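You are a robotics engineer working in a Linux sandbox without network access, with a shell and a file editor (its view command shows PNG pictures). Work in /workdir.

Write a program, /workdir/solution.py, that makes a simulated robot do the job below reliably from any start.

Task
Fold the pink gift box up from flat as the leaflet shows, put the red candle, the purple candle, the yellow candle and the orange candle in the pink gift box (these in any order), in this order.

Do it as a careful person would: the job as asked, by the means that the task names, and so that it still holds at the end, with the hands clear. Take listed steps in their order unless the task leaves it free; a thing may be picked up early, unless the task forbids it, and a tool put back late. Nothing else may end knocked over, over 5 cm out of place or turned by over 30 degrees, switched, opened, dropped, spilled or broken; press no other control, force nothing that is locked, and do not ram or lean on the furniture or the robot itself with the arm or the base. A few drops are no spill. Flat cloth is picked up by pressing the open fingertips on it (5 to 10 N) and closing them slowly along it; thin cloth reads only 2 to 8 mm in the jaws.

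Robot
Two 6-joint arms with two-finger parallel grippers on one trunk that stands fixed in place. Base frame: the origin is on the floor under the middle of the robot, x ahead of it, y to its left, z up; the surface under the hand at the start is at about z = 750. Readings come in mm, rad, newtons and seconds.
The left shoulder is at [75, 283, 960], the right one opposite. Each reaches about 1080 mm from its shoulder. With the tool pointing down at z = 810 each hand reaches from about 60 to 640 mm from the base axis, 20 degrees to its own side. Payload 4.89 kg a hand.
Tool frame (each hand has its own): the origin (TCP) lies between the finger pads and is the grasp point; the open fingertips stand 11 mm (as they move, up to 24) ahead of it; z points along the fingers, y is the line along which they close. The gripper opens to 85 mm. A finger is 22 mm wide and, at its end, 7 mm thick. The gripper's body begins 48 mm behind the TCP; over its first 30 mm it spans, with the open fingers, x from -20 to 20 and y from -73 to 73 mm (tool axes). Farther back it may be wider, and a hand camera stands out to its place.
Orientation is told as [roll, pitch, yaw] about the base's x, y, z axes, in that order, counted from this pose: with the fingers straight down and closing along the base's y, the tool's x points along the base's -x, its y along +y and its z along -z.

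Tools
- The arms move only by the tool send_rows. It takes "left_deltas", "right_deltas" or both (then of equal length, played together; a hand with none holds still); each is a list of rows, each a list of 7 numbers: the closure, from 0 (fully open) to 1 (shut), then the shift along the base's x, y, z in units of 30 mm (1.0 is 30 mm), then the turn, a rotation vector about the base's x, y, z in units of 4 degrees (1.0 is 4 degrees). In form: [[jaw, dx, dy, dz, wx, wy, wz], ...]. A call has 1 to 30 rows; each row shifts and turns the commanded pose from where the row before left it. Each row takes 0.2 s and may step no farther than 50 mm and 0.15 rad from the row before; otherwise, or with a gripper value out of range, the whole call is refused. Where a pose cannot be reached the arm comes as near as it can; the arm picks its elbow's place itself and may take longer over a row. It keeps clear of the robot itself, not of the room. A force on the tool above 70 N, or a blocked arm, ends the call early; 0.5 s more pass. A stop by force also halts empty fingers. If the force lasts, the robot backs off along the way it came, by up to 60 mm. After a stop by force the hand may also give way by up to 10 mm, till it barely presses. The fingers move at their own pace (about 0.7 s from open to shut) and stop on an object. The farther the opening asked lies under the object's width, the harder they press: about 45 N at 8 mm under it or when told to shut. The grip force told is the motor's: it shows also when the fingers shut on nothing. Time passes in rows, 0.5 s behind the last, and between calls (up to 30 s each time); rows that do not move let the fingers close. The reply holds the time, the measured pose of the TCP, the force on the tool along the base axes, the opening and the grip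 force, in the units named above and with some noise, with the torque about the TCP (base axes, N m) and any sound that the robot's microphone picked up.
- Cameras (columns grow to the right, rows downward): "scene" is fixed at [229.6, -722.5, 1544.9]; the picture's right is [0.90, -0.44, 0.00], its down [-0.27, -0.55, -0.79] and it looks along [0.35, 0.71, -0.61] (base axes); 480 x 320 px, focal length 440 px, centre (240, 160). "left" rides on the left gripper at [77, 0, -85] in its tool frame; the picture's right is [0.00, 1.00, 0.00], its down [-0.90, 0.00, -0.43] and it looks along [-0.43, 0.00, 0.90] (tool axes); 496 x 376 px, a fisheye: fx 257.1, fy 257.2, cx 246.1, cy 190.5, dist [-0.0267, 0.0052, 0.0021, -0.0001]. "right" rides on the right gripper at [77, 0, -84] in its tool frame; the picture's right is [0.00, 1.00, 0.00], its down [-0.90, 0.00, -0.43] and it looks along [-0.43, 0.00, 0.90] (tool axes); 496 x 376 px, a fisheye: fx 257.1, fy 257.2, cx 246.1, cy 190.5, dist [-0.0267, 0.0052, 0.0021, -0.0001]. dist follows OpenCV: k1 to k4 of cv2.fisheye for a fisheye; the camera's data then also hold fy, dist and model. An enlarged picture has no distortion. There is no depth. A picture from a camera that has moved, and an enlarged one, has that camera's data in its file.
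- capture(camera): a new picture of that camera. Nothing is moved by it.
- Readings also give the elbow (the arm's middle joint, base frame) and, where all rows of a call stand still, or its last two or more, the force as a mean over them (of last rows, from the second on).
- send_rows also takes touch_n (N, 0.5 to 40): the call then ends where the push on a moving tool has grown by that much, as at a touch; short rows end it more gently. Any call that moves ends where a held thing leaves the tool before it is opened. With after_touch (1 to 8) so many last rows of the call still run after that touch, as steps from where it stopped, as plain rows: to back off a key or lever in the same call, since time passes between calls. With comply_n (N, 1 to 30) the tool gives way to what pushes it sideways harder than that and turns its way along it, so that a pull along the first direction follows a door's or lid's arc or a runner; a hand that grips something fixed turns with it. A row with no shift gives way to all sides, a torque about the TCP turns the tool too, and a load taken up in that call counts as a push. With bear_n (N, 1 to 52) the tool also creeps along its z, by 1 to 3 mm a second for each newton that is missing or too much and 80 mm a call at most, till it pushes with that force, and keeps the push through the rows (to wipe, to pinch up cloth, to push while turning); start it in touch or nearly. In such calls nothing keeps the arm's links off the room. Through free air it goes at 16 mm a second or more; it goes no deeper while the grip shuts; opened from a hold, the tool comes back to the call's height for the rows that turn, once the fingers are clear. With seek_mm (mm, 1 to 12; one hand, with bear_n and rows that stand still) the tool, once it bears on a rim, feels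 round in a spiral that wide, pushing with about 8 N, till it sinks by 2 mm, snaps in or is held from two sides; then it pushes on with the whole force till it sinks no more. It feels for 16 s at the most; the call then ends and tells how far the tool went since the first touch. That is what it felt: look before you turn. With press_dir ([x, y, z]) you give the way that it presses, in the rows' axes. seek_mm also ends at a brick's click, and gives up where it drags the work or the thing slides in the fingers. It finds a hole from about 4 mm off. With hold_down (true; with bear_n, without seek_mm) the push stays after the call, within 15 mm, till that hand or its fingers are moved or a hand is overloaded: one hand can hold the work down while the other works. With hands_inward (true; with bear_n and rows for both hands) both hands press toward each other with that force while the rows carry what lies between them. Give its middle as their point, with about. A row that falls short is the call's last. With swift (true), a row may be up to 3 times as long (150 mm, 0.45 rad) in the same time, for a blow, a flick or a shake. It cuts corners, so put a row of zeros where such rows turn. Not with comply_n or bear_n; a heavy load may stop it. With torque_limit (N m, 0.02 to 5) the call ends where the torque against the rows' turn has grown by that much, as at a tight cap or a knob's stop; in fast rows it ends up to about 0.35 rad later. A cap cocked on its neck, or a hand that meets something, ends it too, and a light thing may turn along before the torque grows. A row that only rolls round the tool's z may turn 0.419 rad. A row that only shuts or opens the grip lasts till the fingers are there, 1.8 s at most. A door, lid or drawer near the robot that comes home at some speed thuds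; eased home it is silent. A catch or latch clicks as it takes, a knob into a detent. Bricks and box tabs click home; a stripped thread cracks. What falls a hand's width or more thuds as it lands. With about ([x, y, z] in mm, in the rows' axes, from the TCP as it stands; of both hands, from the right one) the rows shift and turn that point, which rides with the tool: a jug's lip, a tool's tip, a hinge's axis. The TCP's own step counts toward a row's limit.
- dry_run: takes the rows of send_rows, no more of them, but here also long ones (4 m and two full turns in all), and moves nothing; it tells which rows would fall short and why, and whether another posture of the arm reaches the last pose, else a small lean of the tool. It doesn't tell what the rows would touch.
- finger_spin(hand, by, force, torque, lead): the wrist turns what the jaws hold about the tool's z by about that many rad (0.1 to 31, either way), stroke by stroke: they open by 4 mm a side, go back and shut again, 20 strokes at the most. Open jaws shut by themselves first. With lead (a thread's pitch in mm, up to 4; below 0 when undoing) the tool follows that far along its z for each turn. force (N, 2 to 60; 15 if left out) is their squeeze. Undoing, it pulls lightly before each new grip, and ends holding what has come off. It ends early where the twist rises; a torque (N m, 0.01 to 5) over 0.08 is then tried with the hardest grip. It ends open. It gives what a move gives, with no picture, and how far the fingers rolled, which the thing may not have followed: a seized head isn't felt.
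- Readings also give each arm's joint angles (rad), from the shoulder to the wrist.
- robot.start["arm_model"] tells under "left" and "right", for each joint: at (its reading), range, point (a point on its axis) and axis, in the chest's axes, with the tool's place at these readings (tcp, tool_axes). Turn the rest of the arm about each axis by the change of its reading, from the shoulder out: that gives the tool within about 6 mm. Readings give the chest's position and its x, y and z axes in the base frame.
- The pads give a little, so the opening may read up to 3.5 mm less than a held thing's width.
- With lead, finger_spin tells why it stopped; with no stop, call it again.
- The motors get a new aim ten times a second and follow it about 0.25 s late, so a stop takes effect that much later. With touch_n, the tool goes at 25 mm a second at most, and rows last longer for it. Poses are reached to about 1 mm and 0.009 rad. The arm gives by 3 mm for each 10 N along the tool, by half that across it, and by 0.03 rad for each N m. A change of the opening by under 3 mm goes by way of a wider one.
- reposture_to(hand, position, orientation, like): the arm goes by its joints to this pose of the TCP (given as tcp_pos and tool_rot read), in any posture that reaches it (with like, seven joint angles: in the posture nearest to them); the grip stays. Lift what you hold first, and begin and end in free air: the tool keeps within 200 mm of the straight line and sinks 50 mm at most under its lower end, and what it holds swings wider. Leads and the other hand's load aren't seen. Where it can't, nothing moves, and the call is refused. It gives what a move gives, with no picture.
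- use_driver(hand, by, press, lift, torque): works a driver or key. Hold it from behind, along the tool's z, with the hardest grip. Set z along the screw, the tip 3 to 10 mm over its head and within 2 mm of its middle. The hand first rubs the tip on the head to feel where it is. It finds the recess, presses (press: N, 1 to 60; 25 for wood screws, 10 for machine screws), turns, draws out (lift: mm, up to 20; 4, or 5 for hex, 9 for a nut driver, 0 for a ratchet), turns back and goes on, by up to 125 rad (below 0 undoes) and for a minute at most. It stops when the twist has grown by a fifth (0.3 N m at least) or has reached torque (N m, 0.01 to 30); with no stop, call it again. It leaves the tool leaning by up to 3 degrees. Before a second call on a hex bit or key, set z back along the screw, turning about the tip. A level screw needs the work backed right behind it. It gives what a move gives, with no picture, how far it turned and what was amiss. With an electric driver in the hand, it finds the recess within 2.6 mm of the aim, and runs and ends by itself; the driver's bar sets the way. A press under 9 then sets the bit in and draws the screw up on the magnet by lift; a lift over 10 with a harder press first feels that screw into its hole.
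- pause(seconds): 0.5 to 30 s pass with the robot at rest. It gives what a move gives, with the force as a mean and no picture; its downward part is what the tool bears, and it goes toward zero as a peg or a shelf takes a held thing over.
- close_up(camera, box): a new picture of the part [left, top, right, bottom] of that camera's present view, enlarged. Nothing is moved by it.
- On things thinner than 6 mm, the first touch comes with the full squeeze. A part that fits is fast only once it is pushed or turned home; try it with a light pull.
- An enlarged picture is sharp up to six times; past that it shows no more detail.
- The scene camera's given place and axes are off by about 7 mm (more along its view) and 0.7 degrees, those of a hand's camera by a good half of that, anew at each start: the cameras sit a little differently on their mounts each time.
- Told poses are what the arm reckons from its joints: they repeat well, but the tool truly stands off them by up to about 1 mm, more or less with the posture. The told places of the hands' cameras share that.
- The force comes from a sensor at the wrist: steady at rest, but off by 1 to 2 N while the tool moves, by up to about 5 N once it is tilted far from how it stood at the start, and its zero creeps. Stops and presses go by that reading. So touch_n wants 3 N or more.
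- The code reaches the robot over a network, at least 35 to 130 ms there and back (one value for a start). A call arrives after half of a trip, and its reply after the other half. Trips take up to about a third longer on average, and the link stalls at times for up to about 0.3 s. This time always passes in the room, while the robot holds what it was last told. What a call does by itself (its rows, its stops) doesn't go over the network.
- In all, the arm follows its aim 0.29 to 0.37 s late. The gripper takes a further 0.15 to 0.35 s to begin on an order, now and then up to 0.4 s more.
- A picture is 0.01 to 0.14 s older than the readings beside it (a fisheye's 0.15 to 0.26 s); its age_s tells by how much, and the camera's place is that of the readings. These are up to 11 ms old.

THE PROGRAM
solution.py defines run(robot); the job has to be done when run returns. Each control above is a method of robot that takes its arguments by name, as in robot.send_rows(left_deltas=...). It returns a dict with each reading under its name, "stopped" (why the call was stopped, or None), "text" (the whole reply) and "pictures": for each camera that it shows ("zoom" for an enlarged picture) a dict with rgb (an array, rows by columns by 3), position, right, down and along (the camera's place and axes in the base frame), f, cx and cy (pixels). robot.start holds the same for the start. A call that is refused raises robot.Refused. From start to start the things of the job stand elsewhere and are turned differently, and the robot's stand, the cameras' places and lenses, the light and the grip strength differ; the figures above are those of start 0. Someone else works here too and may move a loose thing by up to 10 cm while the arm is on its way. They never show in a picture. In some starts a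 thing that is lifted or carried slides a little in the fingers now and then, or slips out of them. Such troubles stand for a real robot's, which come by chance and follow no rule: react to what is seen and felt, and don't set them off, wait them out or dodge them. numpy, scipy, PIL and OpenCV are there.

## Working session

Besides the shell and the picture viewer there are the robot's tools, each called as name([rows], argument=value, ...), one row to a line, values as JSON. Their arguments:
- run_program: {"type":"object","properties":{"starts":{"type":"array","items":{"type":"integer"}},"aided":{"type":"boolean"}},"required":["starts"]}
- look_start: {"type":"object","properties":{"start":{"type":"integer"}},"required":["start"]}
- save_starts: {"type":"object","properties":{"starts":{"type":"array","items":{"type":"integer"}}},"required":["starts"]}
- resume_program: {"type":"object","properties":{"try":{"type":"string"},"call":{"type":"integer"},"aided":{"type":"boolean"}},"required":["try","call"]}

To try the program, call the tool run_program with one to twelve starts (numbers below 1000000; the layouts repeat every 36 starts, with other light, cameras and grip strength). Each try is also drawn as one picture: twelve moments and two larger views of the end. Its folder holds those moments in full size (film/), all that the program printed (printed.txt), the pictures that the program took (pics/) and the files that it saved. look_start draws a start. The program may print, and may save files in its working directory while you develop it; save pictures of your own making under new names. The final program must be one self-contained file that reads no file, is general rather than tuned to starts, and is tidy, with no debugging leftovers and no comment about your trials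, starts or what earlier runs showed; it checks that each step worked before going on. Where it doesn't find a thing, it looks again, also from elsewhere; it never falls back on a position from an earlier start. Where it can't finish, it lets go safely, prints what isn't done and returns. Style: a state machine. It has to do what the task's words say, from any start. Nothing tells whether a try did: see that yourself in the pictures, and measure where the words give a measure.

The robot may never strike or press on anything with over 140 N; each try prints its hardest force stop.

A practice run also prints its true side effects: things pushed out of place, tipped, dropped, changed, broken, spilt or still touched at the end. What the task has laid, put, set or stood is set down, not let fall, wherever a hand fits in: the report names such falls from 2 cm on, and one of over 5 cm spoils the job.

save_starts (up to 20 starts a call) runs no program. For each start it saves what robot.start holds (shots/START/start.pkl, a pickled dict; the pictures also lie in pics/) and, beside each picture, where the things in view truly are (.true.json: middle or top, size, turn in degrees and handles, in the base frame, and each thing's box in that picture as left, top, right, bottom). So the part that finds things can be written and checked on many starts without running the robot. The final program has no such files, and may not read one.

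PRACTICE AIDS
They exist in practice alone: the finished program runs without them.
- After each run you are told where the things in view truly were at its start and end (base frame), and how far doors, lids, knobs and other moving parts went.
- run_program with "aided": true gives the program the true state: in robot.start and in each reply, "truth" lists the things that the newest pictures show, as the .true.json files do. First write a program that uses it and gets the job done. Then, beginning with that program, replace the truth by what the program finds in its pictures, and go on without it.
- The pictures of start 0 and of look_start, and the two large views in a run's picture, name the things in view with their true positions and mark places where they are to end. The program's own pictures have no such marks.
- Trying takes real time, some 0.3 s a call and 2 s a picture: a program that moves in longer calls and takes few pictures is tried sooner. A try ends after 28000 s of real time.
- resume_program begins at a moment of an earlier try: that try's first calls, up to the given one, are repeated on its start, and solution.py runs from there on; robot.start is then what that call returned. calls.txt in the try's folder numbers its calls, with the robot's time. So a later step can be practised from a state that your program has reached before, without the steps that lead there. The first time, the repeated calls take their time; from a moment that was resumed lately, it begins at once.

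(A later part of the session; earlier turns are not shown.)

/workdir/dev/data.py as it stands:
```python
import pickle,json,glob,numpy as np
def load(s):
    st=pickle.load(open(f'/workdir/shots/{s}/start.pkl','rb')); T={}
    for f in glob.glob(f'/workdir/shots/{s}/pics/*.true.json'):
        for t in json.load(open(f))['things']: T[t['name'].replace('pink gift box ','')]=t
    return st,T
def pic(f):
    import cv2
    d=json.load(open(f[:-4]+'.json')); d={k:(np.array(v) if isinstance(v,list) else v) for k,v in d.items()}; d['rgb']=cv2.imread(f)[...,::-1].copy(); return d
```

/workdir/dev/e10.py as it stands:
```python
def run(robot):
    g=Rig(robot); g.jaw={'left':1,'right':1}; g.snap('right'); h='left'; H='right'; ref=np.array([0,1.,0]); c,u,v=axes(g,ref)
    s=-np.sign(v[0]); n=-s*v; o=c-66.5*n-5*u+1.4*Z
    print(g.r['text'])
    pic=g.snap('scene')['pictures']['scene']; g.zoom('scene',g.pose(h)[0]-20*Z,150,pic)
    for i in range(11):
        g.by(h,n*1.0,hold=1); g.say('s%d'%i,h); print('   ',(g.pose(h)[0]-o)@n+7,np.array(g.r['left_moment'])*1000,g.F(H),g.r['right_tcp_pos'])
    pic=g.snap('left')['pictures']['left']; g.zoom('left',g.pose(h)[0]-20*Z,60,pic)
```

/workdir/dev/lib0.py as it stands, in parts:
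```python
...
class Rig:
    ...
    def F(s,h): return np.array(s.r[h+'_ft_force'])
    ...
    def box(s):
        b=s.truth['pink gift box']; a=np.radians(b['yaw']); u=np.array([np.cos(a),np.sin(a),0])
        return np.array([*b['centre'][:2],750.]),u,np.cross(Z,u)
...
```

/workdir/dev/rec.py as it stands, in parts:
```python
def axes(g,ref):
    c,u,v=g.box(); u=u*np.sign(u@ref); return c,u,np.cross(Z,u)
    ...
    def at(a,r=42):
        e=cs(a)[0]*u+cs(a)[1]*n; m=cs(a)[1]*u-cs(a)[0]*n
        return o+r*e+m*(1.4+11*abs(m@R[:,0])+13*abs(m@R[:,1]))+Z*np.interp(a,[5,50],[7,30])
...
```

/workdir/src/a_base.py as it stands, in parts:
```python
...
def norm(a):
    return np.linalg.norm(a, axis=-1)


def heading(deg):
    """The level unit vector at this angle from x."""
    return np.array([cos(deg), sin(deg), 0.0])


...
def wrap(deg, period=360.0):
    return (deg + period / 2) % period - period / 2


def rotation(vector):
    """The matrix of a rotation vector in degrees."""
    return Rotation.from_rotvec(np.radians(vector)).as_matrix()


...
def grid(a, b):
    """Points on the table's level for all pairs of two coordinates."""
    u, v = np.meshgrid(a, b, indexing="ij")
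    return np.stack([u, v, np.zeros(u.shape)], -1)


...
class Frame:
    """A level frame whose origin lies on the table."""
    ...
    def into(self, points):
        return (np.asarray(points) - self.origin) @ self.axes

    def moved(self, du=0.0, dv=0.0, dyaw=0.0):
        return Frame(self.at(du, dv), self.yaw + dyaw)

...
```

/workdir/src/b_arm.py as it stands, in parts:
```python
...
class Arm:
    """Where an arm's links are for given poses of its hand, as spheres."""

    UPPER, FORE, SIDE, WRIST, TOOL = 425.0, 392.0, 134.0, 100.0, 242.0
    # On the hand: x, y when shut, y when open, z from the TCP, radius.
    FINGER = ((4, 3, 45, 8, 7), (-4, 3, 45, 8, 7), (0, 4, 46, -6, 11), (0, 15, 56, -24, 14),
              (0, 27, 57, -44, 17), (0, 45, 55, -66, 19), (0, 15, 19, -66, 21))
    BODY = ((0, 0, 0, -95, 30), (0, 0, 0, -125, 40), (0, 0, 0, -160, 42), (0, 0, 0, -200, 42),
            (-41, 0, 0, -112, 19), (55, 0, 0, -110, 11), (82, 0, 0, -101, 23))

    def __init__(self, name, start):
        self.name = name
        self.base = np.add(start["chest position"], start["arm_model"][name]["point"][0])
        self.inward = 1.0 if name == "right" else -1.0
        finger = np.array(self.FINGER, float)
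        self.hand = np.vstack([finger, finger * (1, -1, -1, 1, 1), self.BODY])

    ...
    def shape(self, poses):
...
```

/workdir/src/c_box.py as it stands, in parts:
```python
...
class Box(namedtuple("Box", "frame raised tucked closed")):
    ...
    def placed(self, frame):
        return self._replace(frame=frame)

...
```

View /tmp/a.png

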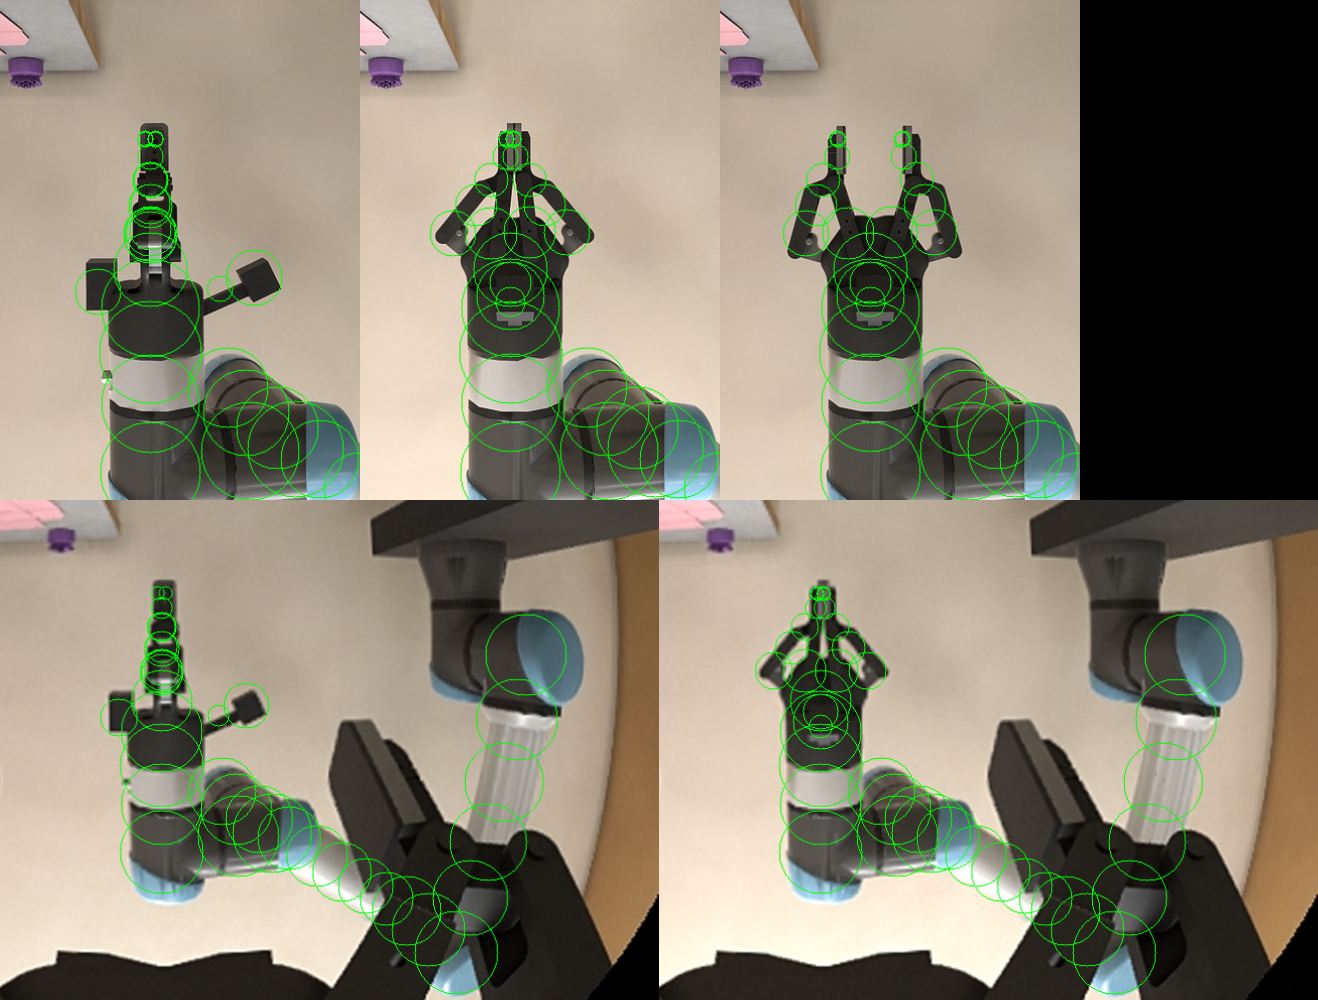

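```bash
cd /workdir; python - <<'E'
p='src/b_arm.py'; s=open(p).read()
a=s.index("    FINGER = "); b=s.index("    BODY = ")
s=s[:a]+'''    FINGER = ((4, 6, 48.5, 10, 7), (-4, 6, 48.5, 10, 7), (0, 4, 46.5, -8, 11), (0, 15, 57, -28, 14),
              (0, 29, 58, -46, 17), (0, 46, 59, -67, 19), (0, 15, 19, -66, 21))
'''+s[b:]
open(p,'w').write(s)
E
cat > src/d_vision.py <<'E'
# ------------------------------------------------------------------ vision

# Colours as (log red/green, log blue/green), counted from the mat's grey.
COLOURS = {"mat": (0.0, 0.0), "paint": (0.1, -0.16), "pink": (0.29, 0.04), "print": (0.6, 0.1),
           "red": (1.1, 0.07), "purple": (0.42, 0.6), "yellow": (0.29, -1.2),
           "orange": (0.6, -0.65), "wood": (0.12, -0.42), "cold": (-0.4, 0.1)}


class Picture:
    """A picture with its camera; `mount` corrects the camera's told place and axes."""

    def __init__(self, data, mount=np.zeros(6)):
        self.data, self.mount = data, mount
        self.rgb = cv2.GaussianBlur(data["rgb"].astype(np.float32), (0, 0), 0.7)
        self.size = self.rgb.shape[:2]
        self.position = np.asarray(data["position"], float)
        self.axes = np.column_stack([data["right"], data["down"], data["along"]])
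        self.labels = self.pinkness = None

    def project(self, points, mount=None):
        mount = self.mount if mount is None else mount
        local = ((points - self.position) @ self.axes - mount[:3]) @ rotation(mount[3:])
        across, depth, lens = local[..., :2], local[..., 2], self.data
        if lens.get("model") == "fisheye":
            radius = norm(across) + 1e-9
            angle = np.arctan2(radius, depth)
            scale = angle * np.polyval([*lens["dist"][::-1], 1], angle ** 2) / radius
        else:
            scale = 1 / np.maximum(depth, 1.0)
        focal = (lens["f"], lens.get("fy", lens["f"]))
        return across * scale[..., None] * focal + (lens["cx"], lens["cy"]) - 0.5

    def shows(self, pixels):
        return ((pixels > 2) & (pixels < np.subtract(self.size[::-1], 3))).all(-1)

    @staticmethod
    def sample(image, pixels, how=cv2.INTER_LINEAR):
        return cv2.remap(image, pixels.astype(np.float32), None, how)

    def from_above(self, image, points, how=cv2.INTER_LINEAR):
        """An image's values at a grid of points, and which of them are in view."""
        pixels = self.project(points)
        return self.sample(image, pixels, how), self.shows(pixels)

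    def tints(self):
        """Log red/green, log blue/green and where the pixel is a fairly bright grey."""
        logs = np.log(self.rgb + 4)
        red, blue = logs[..., 0] - logs[..., 1], logs[..., 2] - logs[..., 1]
        grey = (logs[..., 1] > 4.2) & (abs(red - 0.04) < 0.17) & (blue < 0.15) & (blue > -0.35)
        return red, blue, grey

    def classify(self, desk):
        """Name each pixel's colour, taking the mat as the measure of grey."""
        red, blue, grey = self.tints()
        mat = desk.out(grid(np.arange(20, 420, 6), np.arange(30 - DESK_WIDTH, -30, 6)))
        values, seen = self.from_above(np.dstack([red, blue, grey, self.rgb[..., 1]]), mat)
        values = values[seen & (values[..., 2] > 0.99)]
        if len(values) > 100:
            lean = values[:, 1] - values[:, 0]
            values = values[lean > np.percentile(lean, 35)]
        red0, blue0, _, level = np.median(values, 0) if len(values) > 50 else (0, 0, 0, 140)
        tint = np.dstack([red - red0, blue - blue0])
        self.labels = norm(tint[:, :, None] - np.array(list(COLOURS.values()))).argmin(2)
        brightest = self.rgb.max(2)
        dull = (self.labels <= list(COLOURS).index("print")) & (brightest < 0.42 * level)
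        self.labels[dull | (brightest < 0.25 * level)] = -1
        r, g, b = (self.rgb / np.exp([red0, 0, blue0])).transpose(2, 0, 1)
        self.pinkness = ((r - g) + 0.6 * (b - g)).astype(np.float32)
        return self

    def mask(self, *names):
        return np.isin(self.labels, [list(COLOURS).index(name) for name in names])

    def silhouette(self, outlines):
        canvas = np.zeros(self.size, np.uint8)
        for outline in self.project(outlines).clip(-2000, 2000):
            cv2.fillPoly(canvas, [np.round(outline * 8).astype(np.int32)], 1, shift=3)
        return canvas


def climb(score, start, steps, rounds):
    """Pattern search for a higher score, halving the steps in each round."""
    best, top = np.array(start, float), score(start)
    moves = np.vstack([np.diag(steps), -np.diag(steps)]).astype(float)
    for _ in range(rounds):
        for _ in range(30):
            before = top
            for move in moves:
                value = score(best + move)
                if value > top:
                    best, top = best + move, value
            if top == before:
                break
        moves /= 2
    return top, best


class MatEdges:
    """Where the bluish mat borders on warmer things, as gradients on the table's plane."""

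    STEP = 5
    XS, YS = np.arange(0, 1600, STEP), np.arange(-1300, 1000, STEP)

    def __init__(self, pictures):
        points = grid(self.XS, self.YS) + TABLE * Z
        total, count = 0.0, 0
        for picture in pictures:
            red, blue, grey = picture.tints()
            values, seen = picture.from_above(np.dstack([blue - red, grey]), points)
            usable = (seen & (values[..., 1] > 0.9)).astype(np.float32)
            weight = cv2.GaussianBlur(usable, (0, 0), 2)
            blueness = cv2.GaussianBlur(values[..., 0] * usable, (0, 0), 2) / (weight + 1e-6)
            known = cv2.erode((weight > 0.25).astype(np.uint8), np.ones((3, 3)))
            total = total + np.stack(np.gradient(blueness), -1).clip(-0.05, 0.05) * known[..., None]
            count = count + known
        self.slope = (total / np.sqrt(np.maximum(count, 1.0))[..., None]).astype(np.float32)

    def sums(self, frame, us, vs):
        """Running sums: of the slope in u along v, and of the slope in v along u."""
        cells = (frame.out(grid(us, vs))[..., 1::-1] - (self.YS[0], self.XS[0])) / self.STEP
        slope = Picture.sample(self.slope, cells)
        return np.cumsum(slope @ frame.u[:2], 1), np.cumsum(slope @ frame.v[:2], 0)

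    def desk(self):
        """The desk's frame: from its front left corner, u into the desk, the wall at v = 0."""
        us, vs = np.arange(100, 1500, self.STEP), np.arange(-900, 1100, self.STEP)
        width, depth = int(DESK_WIDTH / self.STEP), 500 // self.STEP
        found = []
        for yaw in np.arange(-80.0, 80.0):
            frame = Frame((0, 0), yaw)
            front, sides = self.sums(frame, us, vs)
            sides = sides[depth:] - sides[:-depth]
            score = (front[:-depth, width:] - front[:-depth, :-width]
                     - sides[:, width:] + sides[:, :-width])
            i, j = np.unravel_index(score.argmax(), score.shape)
            found.append((score[i, j], frame.moved(us[i], vs[j + width])))
        return max(found, key=lambda f: f[0])[1]

    def leaflet(self, desk):
        """The frame in the middle of the leaflet's foot, with u pointing behind it."""
        us, vs = np.arange(-80, 260, self.STEP), np.arange(-360, 360, self.STEP)
        width = int(LEAFLET_WIDTH / self.STEP)
        found = []
        for yaw in np.arange(-20.0, 21.0):
            frame = desk.moved(350, -DESK_WIDTH / 2, yaw)
            foot, _ = self.sums(frame, us, vs)
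            score = foot[:, :-width] - foot[:, width:]
            i, j = np.unravel_index(score.argmax(), score.shape)
            found.append((score[i, j], frame.moved(us[i], vs[j] + LEAFLET_WIDTH / 2)))
        return max(found, key=lambda f: f[0])[1]


def overlap(pictures, weights, outlines):
    return sum(cv2.sumElems(cv2.bitwise_and(w, w, mask=p.silhouette(outlines)))[0]
               for p, w in zip(pictures, weights))


def card_weights(pictures):
    """For each pixel: 1 for card, -1 for what lies behind the card, 0 for what may hide it."""
    return [p.mask("pink").astype(np.float32) - p.mask("mat", "paint", "wood") for p in pictures]


def edge_points(corners, shares):
    """Points at these shares of every edge of a polygon, in order round it."""
    ahead = np.roll(corners, -1, 0) - corners
    return (corners[:, None] + shares[:, None] * ahead[:, None]).reshape(-1, 3)


def box_outlines(box, angles=(87.0, 87.0)):
    """The panels' outlines in the box's frame, each with the same number of points."""
    return np.array([edge_points(corners, np.arange(0, 1, len(corners) / 23.9))
                     for corners, _ in box.panels(angles)])


def card_score(pictures, box):
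    return overlap(pictures, card_weights(pictures), box.frame.out(box_outlines(box)))


def search_box(pictures, box, area, yaws):
    """The frame in which the box's silhouette covers the pink best."""
    weights, outlines = card_weights(pictures), box_outlines(box)
    pink = np.any([np.logical_and(*p.from_above(w, area, cv2.INTER_NEAREST)) &
                   (p.from_above(w, area, cv2.INTER_NEAREST)[0] > 0)
                   for p, w in zip(pictures, weights)], 0)
    pink = cv2.morphologyEx(pink.astype(np.uint8), cv2.MORPH_OPEN, np.ones((5, 5))) > 0
    if pink.sum() < 200:
        return None

    def score(q):
        return overlap(pictures, weights, Frame(q, q[2]).out(outlines))

    middle = area[pink].mean(0)[:2]
    starts = sorted(((*middle, yaw) for yaw in yaws), key=score)[-2:]
    starts.append((*box.frame.origin[:2], box.frame.yaw))
    _, q = max((climb(score, s, (16, 16, 8), 4) for s in starts), key=lambda f: f[0])
    return Frame(q, q[2])


def fit_box(pictures, box, calibrate=False):
    """Fit the box's outline to the pink's edges.

    Gives the frame, the long walls' angles, the camera's mount and how many
    edge points agree.  The mount is fitted too if `calibrate` is set.
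    """
    shares = (np.arange(10) + 0.5) / 10
    panels = box.panels()
    lengths = np.concatenate([np.repeat(norm(np.roll(c, -1, 0) - c) * sure, 10) for c, sure in panels])
    chosen = lengths > 30
    weight = np.sqrt(lengths[chosen] / 100)
    prior = np.array([*box.frame.origin[:2], box.frame.yaw, 87, 87, *pictures[0].mount])
    spread = np.array([50, 50, 20, 8, 8] + ([2.5] * 3 + [0.3] * 3 if calibrate else [1e-3] * 6))

    def points(q, slide=0.0):
        local = np.vstack([edge_points(c, shares + slide) for c, _ in box.panels(q[3:5])])
        return Frame(q, q[2]).out(local[chosen])

    def measure(picture, q, reach):
        picture.mount = q[5:]
        pixels = picture.project(points(q))
        normal = (picture.project(points(q, 0.01)) - pixels) @ np.array([[0, 1], [-1, 0]])
        normal /= norm(normal)[:, None] + 1e-9
        cover = picture.silhouette(Frame(q, q[2]).out(box_outlines(box, q[3:5])))
        ends = picture.sample(cover, pixels[:, None] + np.array([[-4], [4]]) * normal[:, None],
                              cv2.INTER_NEAREST).astype(int)
        normal *= (ends[:, 0] - ends[:, 1])[:, None]
        offsets = np.arange(-reach - 2, reach + 2.1, 0.5)
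        lines = pixels[:, None] + offsets[:, None] * normal[:, None]
        profile = picture.sample(picture.pinkness, lines)
        kinds = picture.sample(card_weights([picture])[0], lines, cv2.INTER_NEAREST)
        drop = (profile[:, :-8] - profile[:, 8:]) * (kinds[:, :-8] > 0) * (kinds[:, 8:] < 0)
        use = (drop.max(1) > 8) & picture.shows(lines).all(1) & (ends[:, 0] != ends[:, 1])
        window = np.take_along_axis(profile, drop.argmax(1)[:, None] + np.arange(9), 1)
        filled = (window - window[:, 8:]) / np.maximum(window[:, :1] - window[:, 8:], 1)
        edge = offsets[drop.argmax(1)] + 0.5 * filled.clip(0, 1).sum(1) - 0.25
        return picture, use, normal[use], (pixels + edge[:, None] * normal)[use]

    def misses(q, edges):
        model = points(q)
        return np.concatenate([((p.project(model[use], q[5:]) - found) * normal).sum(1) * weight[use]
                               for p, use, normal, found in edges])

    steps = np.zeros(len(prior))
    for reach in (9, 5, 3):
        edges = [measure(p, prior + steps * spread, reach) for p in pictures]

        def residuals(s):
            miss = misses(prior + s * spread, edges)
            return np.concatenate([miss / np.sqrt(0.5 + abs(miss)), 0.7 * s])

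        steps = least_squares(residuals, steps, diff_step=None, max_nfev=15).x
    q = prior + steps * spread
    agreeing = int((abs(misses(q, edges)) < 1.2).sum())
    return Frame(q, q[2]), dict(zip(SIGNS, q[3:5])), q[5:], agreeing


def find_candle(picture, colour, area):
    """A candle's place on the table and the share of it that shows; None if it doesn't."""
    own = picture.mask(colour)
    if colour == "red":
        own |= picture.mask("print") & (cv2.dilate(own.astype(np.uint8), np.ones((3, 3))) > 0)
    above, seen = picture.from_above(own.astype(np.float32), area + CANDLE_H / 2 * Z)
    blob = cv2.GaussianBlur(above * seen, (0, 0), 3)
    if blob.max() < 0.45:
        return None
    weights = [own.astype(np.float32) - 0.7 * picture.mask("mat", "paint", "pink")]
    rings = np.array([CANDLE_R * heading(a) + z * Z for a in range(0, 360, 20)
                      for z in (1, CANDLE_H - 6)])

    def outline(q):
        points = rings + (*q, TABLE)
        hull = cv2.convexHull(picture.project(points).astype(np.float32), returnPoints=False)
        return points[hull[:, 0]][None]

    start = area[np.unravel_index(blob.argmax(), blob.shape)][:2]
    _, q = climb(lambda q: overlap([picture], weights, outline(q)), start, (4, 4), 4)
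    whole = cv2.contourArea(picture.project(outline(q)[0]).astype(np.float32))
    share = (own & (picture.silhouette(outline(q)) > 0)).sum() / max(whole, 1.0)
    return (np.array([*q, TABLE]), share) if share > 0.35 else None


E
cat > dev/imp.py <<'E'
import sys,pickle,glob,time; sys.path.insert(0,'/workdir/dev')
for f in sorted(glob.glob('/workdir/src/*.py')): exec(compile(open(f).read(),f,'exec'))
from data import load,pic
np.set_printoptions(precision=1,suppress=True,linewidth=200)
def save(ims,cols):
    ims=list(ims)+[ims[0]*0]*(-len(ims)%cols)
    cv2.imwrite('/tmp/a.png',np.vstack([np.hstack(ims[i:i+cols]) for i in range(0,len(ims),cols)])[...,::-1])
E
mv dev/imp.py dev/common.py
cat > /tmp/t8.py <<'E'
exec(open('/workdir/dev/common.py').read())
D={}; out=[]
for s in range(36):
    st,T=load(s); P=[Picture(p) for p in st['pictures'].values()]; E=MatEdges(P); F=E.desk(); L=E.leaflet(F); D[s]=(F.origin,F.yaw,L.origin,L.yaw)
    G=F.out(grid(np.arange(650,-50,-4),np.arange(40,-800,-4))); im=P[list(st['pictures']).index('scene')].from_above(st['pictures']['scene']['rgb'],G)[0]
    px=lambda p:(int((40-F.into(p)[1])/4),int((650-F.into(p)[0])/4))
    cv2.line(im,px(L.at(0,210)),px(L.at(0,-210)),(0,255,0),1); cv2.rectangle(im,px(F.at(0,0)),px(F.at(700,-740)),(255,255,0),1); cv2.putText(im,str(s),(2,170),0,.6,(255,255,0),2); out.append(im)
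save(out,6); pickle.dump(D,open('dev/rooms.pkl','wb'))
E
time python /tmp/t8.py
```

```text
real	0m41.066s
user	0m44.475s
sys	0m3.787s
```

View /tmp/a.png

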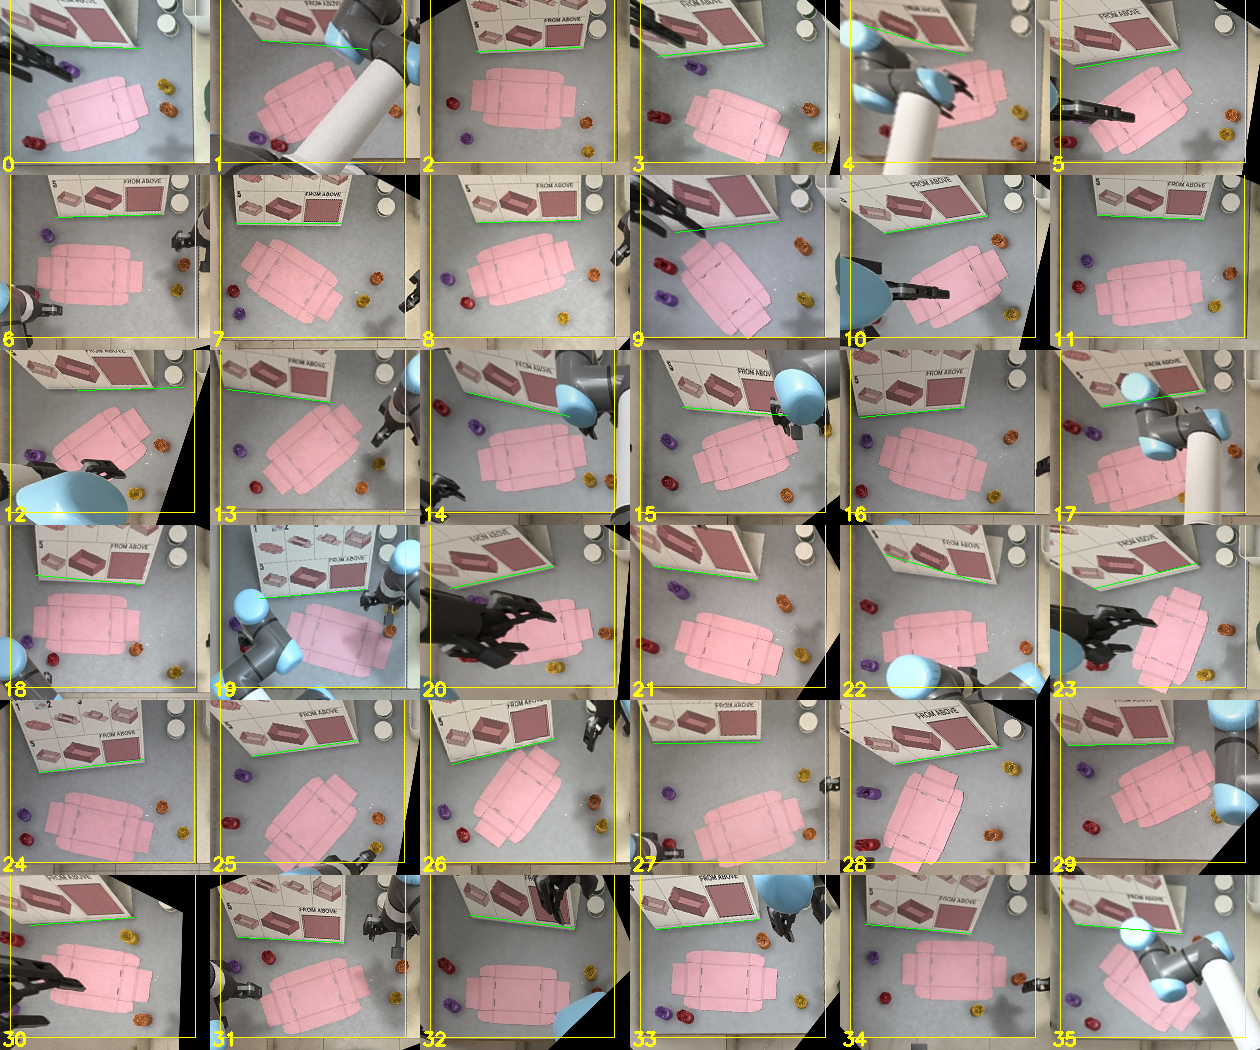

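```bash
cd /workdir; cat > /tmp/t9.py <<'E'
exec(open('/workdir/dev/common.py').read())
D=pickle.load(open('dev/rooms.pkl','rb')); out=[]
PAL=np.array([(128,128,128),(200,200,170),(255,170,200),(150,80,100),(255,0,0),(140,0,255),(255,255,0),(255,128,0),(120,100,40),(0,200,255),(0,0,0)],'u1')
for s in range(0,36):
    st,T=load(s); F=Frame(*D[s][:2]); L=Frame(*D[s][2:]); h='left' if F.yaw>-20 else 'right'
    P=Picture(st['pictures'][h]).classify(F); area=F.out(grid(np.arange(-120,520,4),np.arange(-800,20,4)))
    t=time.time(); b=Box(F.moved(200,-370,90),frozenset(),frozenset(),frozenset()); fr=search_box([P],b,area,range(0,180,15)); t1=time.time()
    fr2,an,mt,n=fit_box([P],b.placed(fr),True); t2=time.time(); bt=T['pink gift box']
    e=lambda f:'%5.1f %5.1f %4.1f'%(*(f.origin-bt['centre'])[:2],wrap(f.yaw-bt['yaw'],180))
    cs=[]
    for c in CANDLES:
        r=find_candle(P,c,area); cs.append('   --   ' if r is None else '%4.1f %.2f'%(norm((r[0]-T[c+' candle']['centre'])[:2]),r[1]))
    print(s,e(fr),'|',e(fr2),n,'|',' '.join(cs),'| %.1f %.1f %.1f'%(t1-t,t2-t1,time.time()-t2))
    if s%3==0:
        im=PAL[P.labels].copy()
        for o in P.project(fr2.out(box_outlines(b))): cv2.polylines(im,[o.round().astype('i4')],True,(0,255,0))
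        out.append(cv2.resize(im,None,fx=.7,fy=.7,interpolation=cv2.INTER_AREA))
save(out,4)
E
time python /tmp/t9.py
```

```text
0  -1.0   1.0  0.0 |  -4.1  -0.5 -0.6 130 |  2.2 0.86  1.8 0.80  7.1 0.55 11.7 0.70 | 0.4 0.1 0.3
1  -7.3  -2.7 -2.0 |   0.3   2.0 -0.8 80 |  0.2 0.78 12.2 0.59  4.9 0.58  5.5 0.74 | 0.4 0.1 0.3
2   4.4   1.5 -1.0 |  -5.6   1.9 -0.2 114 |    --       --     7.3 0.77  4.4 0.81 | 0.4 0.1 0.1
3   1.2   3.1  1.0 |   1.7   2.5  0.5 157 |  3.5 0.84  4.6 0.80  4.6 0.66  4.9 0.68 | 0.4 0.1 0.3
4   2.2   1.4  0.0 |   3.1  -0.8  0.1 125 |    --    13.7 0.60  5.1 0.69  6.6 0.81 | 0.5 0.1 0.2
5  -4.0  -2.0  0.0 |  -6.8  -2.5 -0.3 119 |  4.1 0.83  5.7 0.83    --    14.1 0.46 | 0.4 0.2 0.3
6  -2.0   3.0  0.0 |   2.3   3.3 -0.1 144 |  2.8 0.86  6.4 0.76  6.7 0.56  5.9 0.68 | 0.4 0.1 0.3
7  -3.9   0.2  0.0 |  -4.9  -0.3  0.1 137 |    --       --     2.0 0.68  1.9 0.71 | 0.4 0.1 0.1
8   0.6  -4.6  0.0 |  -2.1  -4.0 -0.5 120 |  9.8 0.68    --     2.1 0.63  4.1 0.76 | 0.4 0.1 0.3
9  -3.7  -1.8  0.0 |  -4.9  -2.2 -0.2 150 |  4.5 0.87  2.7 0.81  5.4 0.59  5.4 0.66 | 0.4 0.1 0.3
10  -6.0  -5.0  0.0 |  -4.4  -5.3 -0.6 124 |  3.5 0.83  4.0 0.78  8.2 0.58    --    | 0.4 0.1 0.3
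11   1.9  -4.7 -1.0 |   0.2  -6.1 -0.5 137 |    --       --     4.6 0.70  4.9 0.78 | 0.3 0.1 0.1
12  -1.0   3.2  0.0 |  -1.3   2.2 -0.3 121 |    --     8.6 0.67  3.4 0.72  3.6 0.78 | 0.4 0.1 0.2
13  -4.3  -3.5  1.0 |  -5.0  -2.1  1.0 141 |  9.1 0.79    --     4.4 0.78  6.2 0.79 | 0.4 0.1 0.2
14  -4.7   2.6  1.0 |  -5.9   1.3  0.7 129 |    --    18.4 0.67  4.5 0.77  4.6 0.82 | 0.6 0.1 0.2
15  -4.0   4.1  1.0 |  -1.9   5.0  0.6 144 |  4.1 0.83  5.6 0.79  4.0 0.56  5.6 0.72 | 0.4 0.1 0.3
16  -2.9  -5.8  1.0 |  -2.3  -3.4  0.3 121 |  1.8 0.45  7.2 0.77  3.2 0.56    --    | 0.5 0.2 0.3
17  -0.4   0.3  0.0 |  -2.3  -0.7  0.4 129 |    --       --     2.4 0.66  0.6 0.81 | 0.5 0.1 0.1
18   0.0   2.0  0.0 |  -2.0   2.6 -0.1 117 |  2.2 0.79  3.5 0.80    --     4.0 0.68 | 0.4 0.1 0.2
19   2.9  -1.9  1.0 |  -1.7   1.3  0.6 134 |  3.6 0.83  0.0 0.66  2.5 0.51  4.5 0.73 | 0.4 0.1 0.3
20  -0.1   3.6  0.0 |  -3.9   2.1 -0.0 134 |  3.1 0.63  8.0 0.69  4.0 0.62  2.7 0.81 | 0.4 0.1 0.3
21   4.2  -5.4  0.0 |   3.6  -4.0  0.2 125 |  3.8 0.86    --     5.5 0.77  5.9 0.75 | 0.4 0.1 0.2
22   3.1  -2.9  0.0 |  -0.8  -0.6 -0.5 123 |  3.0 0.84  2.2 0.80  9.0 0.52  2.0 0.66 | 0.4 0.1 0.3
23   1.0   2.1  0.0 |  -3.7  -3.0 -0.4 153 |  0.2 0.80    --     2.5 0.67  3.7 0.77 | 0.5 0.1 0.2
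24   0.2   3.8  0.0 |  -3.7  -3.3 -0.5 59 |    --       --     4.3 0.75    --    | 0.5 0.1 0.1
25  -1.0  -1.2 -1.0 |  -1.6  -2.3 -0.4 127 |    --       --     0.9 0.68  3.5 0.72 | 0.4 0.1 0.2
26   1.4   2.9  1.0 |  -1.8   0.7  1.0 148 |  5.2 0.84  8.0 0.71  1.3 0.77  1.5 0.83 | 0.5 0.1 0.2
27   1.1  -7.6  0.0 |  -1.6  -6.0 -0.4 149 |  5.5 0.87  9.5 0.81 11.0 0.45 12.6 0.54 | 0.4 0.2 0.3
28  -3.0   0.0  0.0 |  -7.6   1.6  0.0 134 |  6.1 0.84  3.4 0.76  6.1 0.45  6.8 0.63 | 0.6 0.2 0.4
29  -2.9  -0.2  0.0 |  -5.8  -1.5  0.5 95 |    --       --     3.4 0.64  2.5 0.74 | 0.4 0.1 0.1
30   7.9  -2.5 -1.0 |   1.1  -2.6 -0.1 133 |  8.1 0.74  2.7 0.67  5.8 0.60  3.8 0.75 | 0.4 0.1 0.3
31  -2.0  -3.0  0.0 |  -3.0  -0.8 -0.4 156 |  2.1 0.84  1.1 0.81  4.3 0.59  4.5 0.68 | 0.5 0.1 0.3
32   0.2  -2.8 -1.0 |   1.1  -0.7 -0.8 126 |    --     4.5 0.75  0.3 0.76  0.3 0.81 | 0.4 0.1 0.2
33  -6.3   2.5 -1.0 |  -5.4   2.3 -0.5 127 |  5.6 0.83  6.9 0.62  5.8 0.68  4.5 0.68 | 0.4 0.1 0.3
34  -4.8   0.4  0.0 |  -2.6  -2.0 -0.4 124 |  2.2 0.81  5.1 0.76  3.2 0.56  3.0 0.65 | 0.5 0.1 0.3
35   5.0   5.9  1.0 |   8.6   3.9  0.8 148 | 10.2 0.79 12.4 0.77 13.6 0.45    --    | 0.4 0.2 0.2
real	0m33.363s
user	0m32.273s
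sys	0m1.244s
```

View /tmp/a.png

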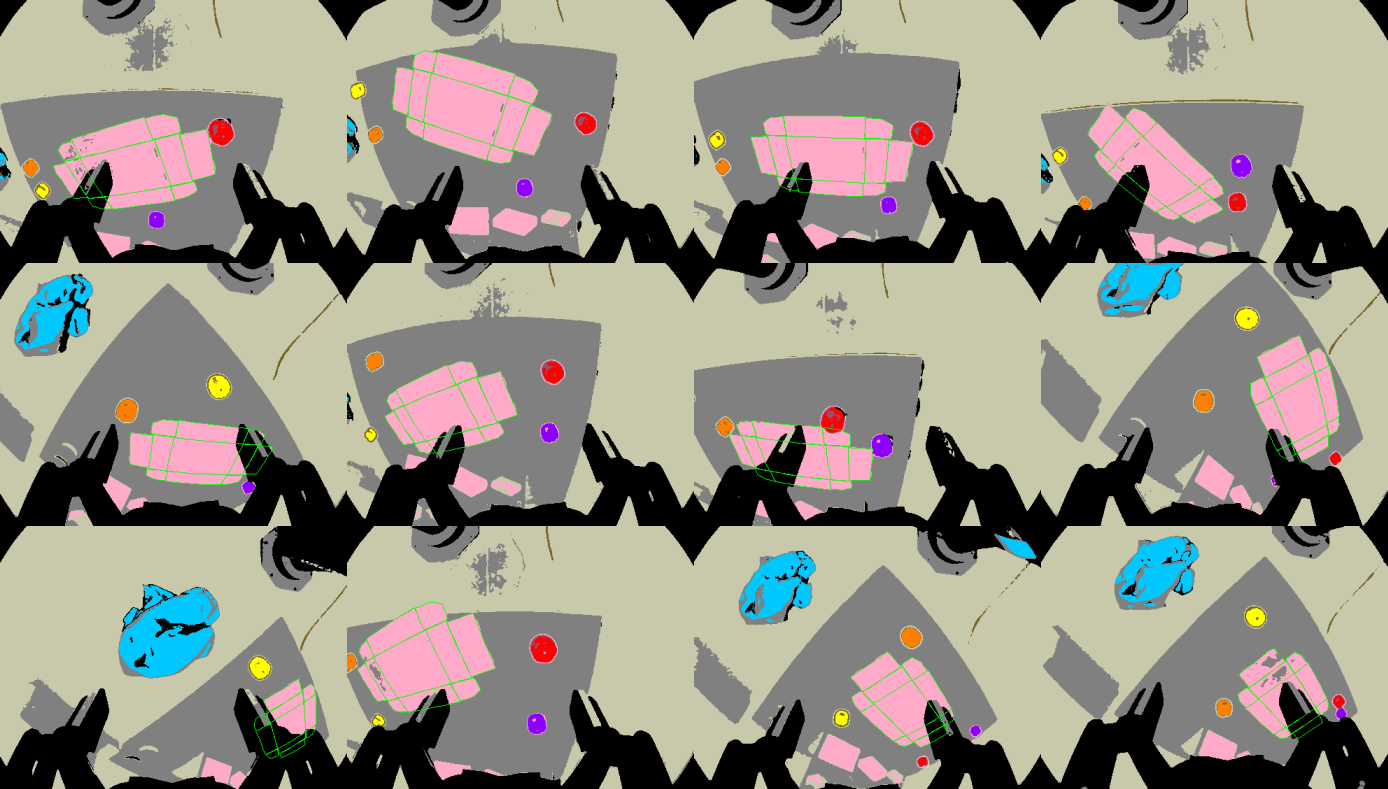

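```bash
cd /workdir; cat runs/*/printed.txt | grep -a "STOP\|>>" | sed 's/[0-9.]\+/N/g' | cut -c1-260 | sort | uniq -c | sort -rn | head -12; cut -c1-230 runs/036_start3/printed.txt | head -30; grep -a -B2 -A3 STOP runs/03[345]_start3/printed.txt | cut -c1-220 | head -30; cat dev/e21.py
```

```text
      3    >> left hand out of reach, approached as far as the arm can: row N (row N: joint N at its end (N is at the shoulder); short by N mm and N rad)
      2       STOP t N stopped in row N (left hand): the held thing left the tool; the commanded pose is now the measured one
      1    >> heard: click, click
      1       >> heard: click, click
sq F [-2.6  1.1 -0.8]  box [495.0, 197.0, 751.0] -109.0 t0 | bw=86 fw=86.5 lfe=89.6 liw=110.4 low=90 lwt=69.7 rbe=-12.2 rfe=-21.9
     pad x -7.5 tip z 3.6 w 9.2 grip 21.7 [-1.7 -2.  37.1]
open F [-0.2 -0.3 -0.1]  box [495.0, 197.0, 751.0] -109.0 t0 | bw=86 fw=86.5 lfe=89.6 liw=102 low=89.6 lwt=77.1 rbe=-12.2 rfe=-21.9
     pad x -13.2 tip z 6.1 w 20.4 grip 0.0 [-1.5 -1.6 36.6]
      SOUND heard click, click
      >> heard: click, click
z56 F [-0.7  0.3  2.3]  box [495.0, 197.0, 751.0] -109.0 t0 | bw=86 fw=86.5 lfe=89.5 liw=98.4 low=89.5 lwt=80.7 rbe=-12.2 rfe=-21.9
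   >> heard: click, click
     pad x -5.2 tip z 56.5 w 0.0 grip 21.1 [-1.1 -1.4 36.4]
z54 F [-0.7  0.2  5.9]  box [495.0, 197.0, 751.0] -109.0 t0 | bw=85.9 fw=86.5 lfe=89.5 liw=98.4 low=89.5 lwt=80.7 rbe=-12.2 rfe=-21.9
     pad x -5.3 tip z 56.3 w 0.0 grip 20.7 [-1.1 -1.5 36.5]
z52 F [-2.1  0.7 11. ]  box [495.0, 197.0, 751.0] -109.0 t0 | bw=85.9 fw=86.5 lfe=89.6 liw=98.4 low=89.5 lwt=80.7 rbe=-12.2 rfe=-21.9
     pad x -5.3 tip z 56.2 w 0.0 grip 21.1 [-0.7 -1.2 36.2]
z50 F [-2.4  0.4 13.7]  box [496.0, 197.0, 751.0] -109.0 t0 | bw=85.9 fw=86.5 lfe=89.5 liw=97.3 low=89.5 lwt=81.8 rbe=-12.2 rfe=-21.9
     pad x -5.3 tip z 56.0 w 0.0 grip 20.7 [-0.7 -1.1 36. ]
z48 F [-4.3 -2.1 18.5]  box [496.0, 197.0, 751.0] -109.0 t0 | bw=85.9 fw=86.5 lfe=89.5 liw=93.5 low=89.4 lwt=85.7 rbe=-12.2 rfe=-21.9
     pad x -5.2 tip z 55.6 w 0.0 grip 20.7 [-0.3 -0.6 35.6]
end F [ 0.  -0.5 -0.9]  box [496.0, 197.0, 751.0] -109.0 t0 | bw=85.9 fw=86.5 lfe=89.5 liw=93.2 low=89.4 lwt=86 rbe=-12.2 rfe=-21.9
runs/034_start3/printed.txt-flat F [0.2 0.3 3.9]  box [495.0, 197.0, 751.0] -109.0 t0 | bw=84.5 fw=86.5 lbe=90 lfe=90 liw=47.1 low=90.5 lwt=53.1 rbe=-12.2 rfe=-21.9
runs/034_start3/printed.txt-d36 F [ 0.  -0.6  2.8]  box [495.0, 197.0, 751.0] -109.0 t0 | bw=84.6 fw=86.5 lbe=89.3 lfe=89.3 liw=41.5 low=87.8 lwt=90.5 rbe=-12.2 rfe=-21.9
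runs/034_start3/printed.txt:      STOP t 207.6 stopped in row 7 (left hand): the held thing left the tool; the commanded pose is now the measured one
runs/034_start3/printed.txt-d18 F [-0.2  0.5 -1.1] stopped in row 7 (left hand): the held thing left the tool; the comman box [495.0, 197.0, 752.0] -109.0 t0 | bw=86.1 fw=86.5 lbe=89.4 lfe=89.4 liw=55 low=88.6 lwt=97.5 r
runs/034_start3/printed.txt-w20 F [0.7 1.1 2. ]  box [496.0, 199.0, 751.0] -109.0 t0 | bw=86.1 fw=86.5 lbe=89.5 lfe=89.5 liw=61.5 low=89.1 lwt=97.6 rbe=-12.2 rfe=-21.9?
runs/034_start3/printed.txt- t=209.5 [525.6 283.4 793.5] err [1.  0.5 1.2] F [0.7 1.1 2. ] w 22.4 g 8.2 
--
runs/035_start3/printed.txt-w24 F [-0.7 -4.5 -0.1]  box [495.0, 197.0, 751.0] -109.0 t0 | bw=86 fw=86.5 lbe=89.5 lfe=89.5 liw=65.9 low=88.8 lwt=94.7 rbe=-12.2 rfe=-21.9
runs/035_start3/printed.txt-     pad x -23.9 tip z 3.8 w 26.4 grip 6.6 [-1.5 -1.3 36.5]
runs/035_start3/printed.txt:      STOP t 214.0 stopped in row 5 (left hand): the held thing left the tool; the commanded pose is now the measured one
runs/035_start3/printed.txt-w18 F [-0.1  0.8 -0.4]  box [495.0, 197.0, 751.0] -109.0 t0 | bw=86 fw=86.5 lbe=89.6 lfe=89.6 liw=106.6 low=89.6 lwt=69.9 rbe=-12.2 rfe=-21.9
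runs/035_start3/printed.txt-     pad x -16.1 tip z 5.5 w 18.0 grip 0.5 [-0.8 -2.4  2.6]
runs/035_start3/printed.txt-w12 F [-0.6 -0.2 -0.4]  box [495.0, 196.0, 751.0] -109.0 t0 | bw=86 fw=86.5 lbe=89.6 lfe=89.6 liw=106.6 low=89.6 lwt=69.8 rbe=-12.2 rfe=-21.9
def run(robot):
    import time
    g=Rig(robot); h='left'; H='right'; ref=np.array([0,1.,0]); c,u,v=axes(g,ref); R=fx(-Z,[-1,0,0]); t0=time.time()
    N=[15,25,35][int(c[0])%3]; sp=[6,12][int(c[1])%2]
    q=np.array(g.truth['orange candle']['centre'])
    g.go(H,tp([q[0],q[1],900],R,85),hold=1); g.snap('right'); q2=np.array(g.truth['orange candle']['centre']); print('candle',q,q2); q=q2
    g.go(H,tp([q[0],q[1],755],R,70),step=25); g.grip(H,0); g.say('grip',H)
    g.by(H,60*Z,step=20,hold=2); g.say('up',H); g.snap('right'); print(g.truth['orange candle']['centre'])
    g.by(H,[0,-40,0],step=20); g.by(H,[0,40,0],step=20); g.snap('right'); print(g.truth['orange candle']['centre'])
    g.by(H,-60*Z,step=20); g.say('down',H); g.grip(H,70); g.by(H,200*Z)
    T=c+[40,0,2.8]
    g.go(h,tp(T+150*Z,R)); g.snap('left'); print('box',c,axes(g,ref)[0]); g.go(h,tp(T+4*Z,R),step=25,hold=2); g.cmd[h]=g.pose(h)
    g.by(h,-(4+N/3.3)*Z,step=3,hold=2); g.say('press',h)
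    g.by(h,[-100,0,0],step=sp); g.say('dragged N%d sp%d'%(N,sp),h); g.by(h,150*Z); g.snap('left'); print('moved',axes(g,ref)[0]-c,g.ang(),'real',time.time()-t0)
```

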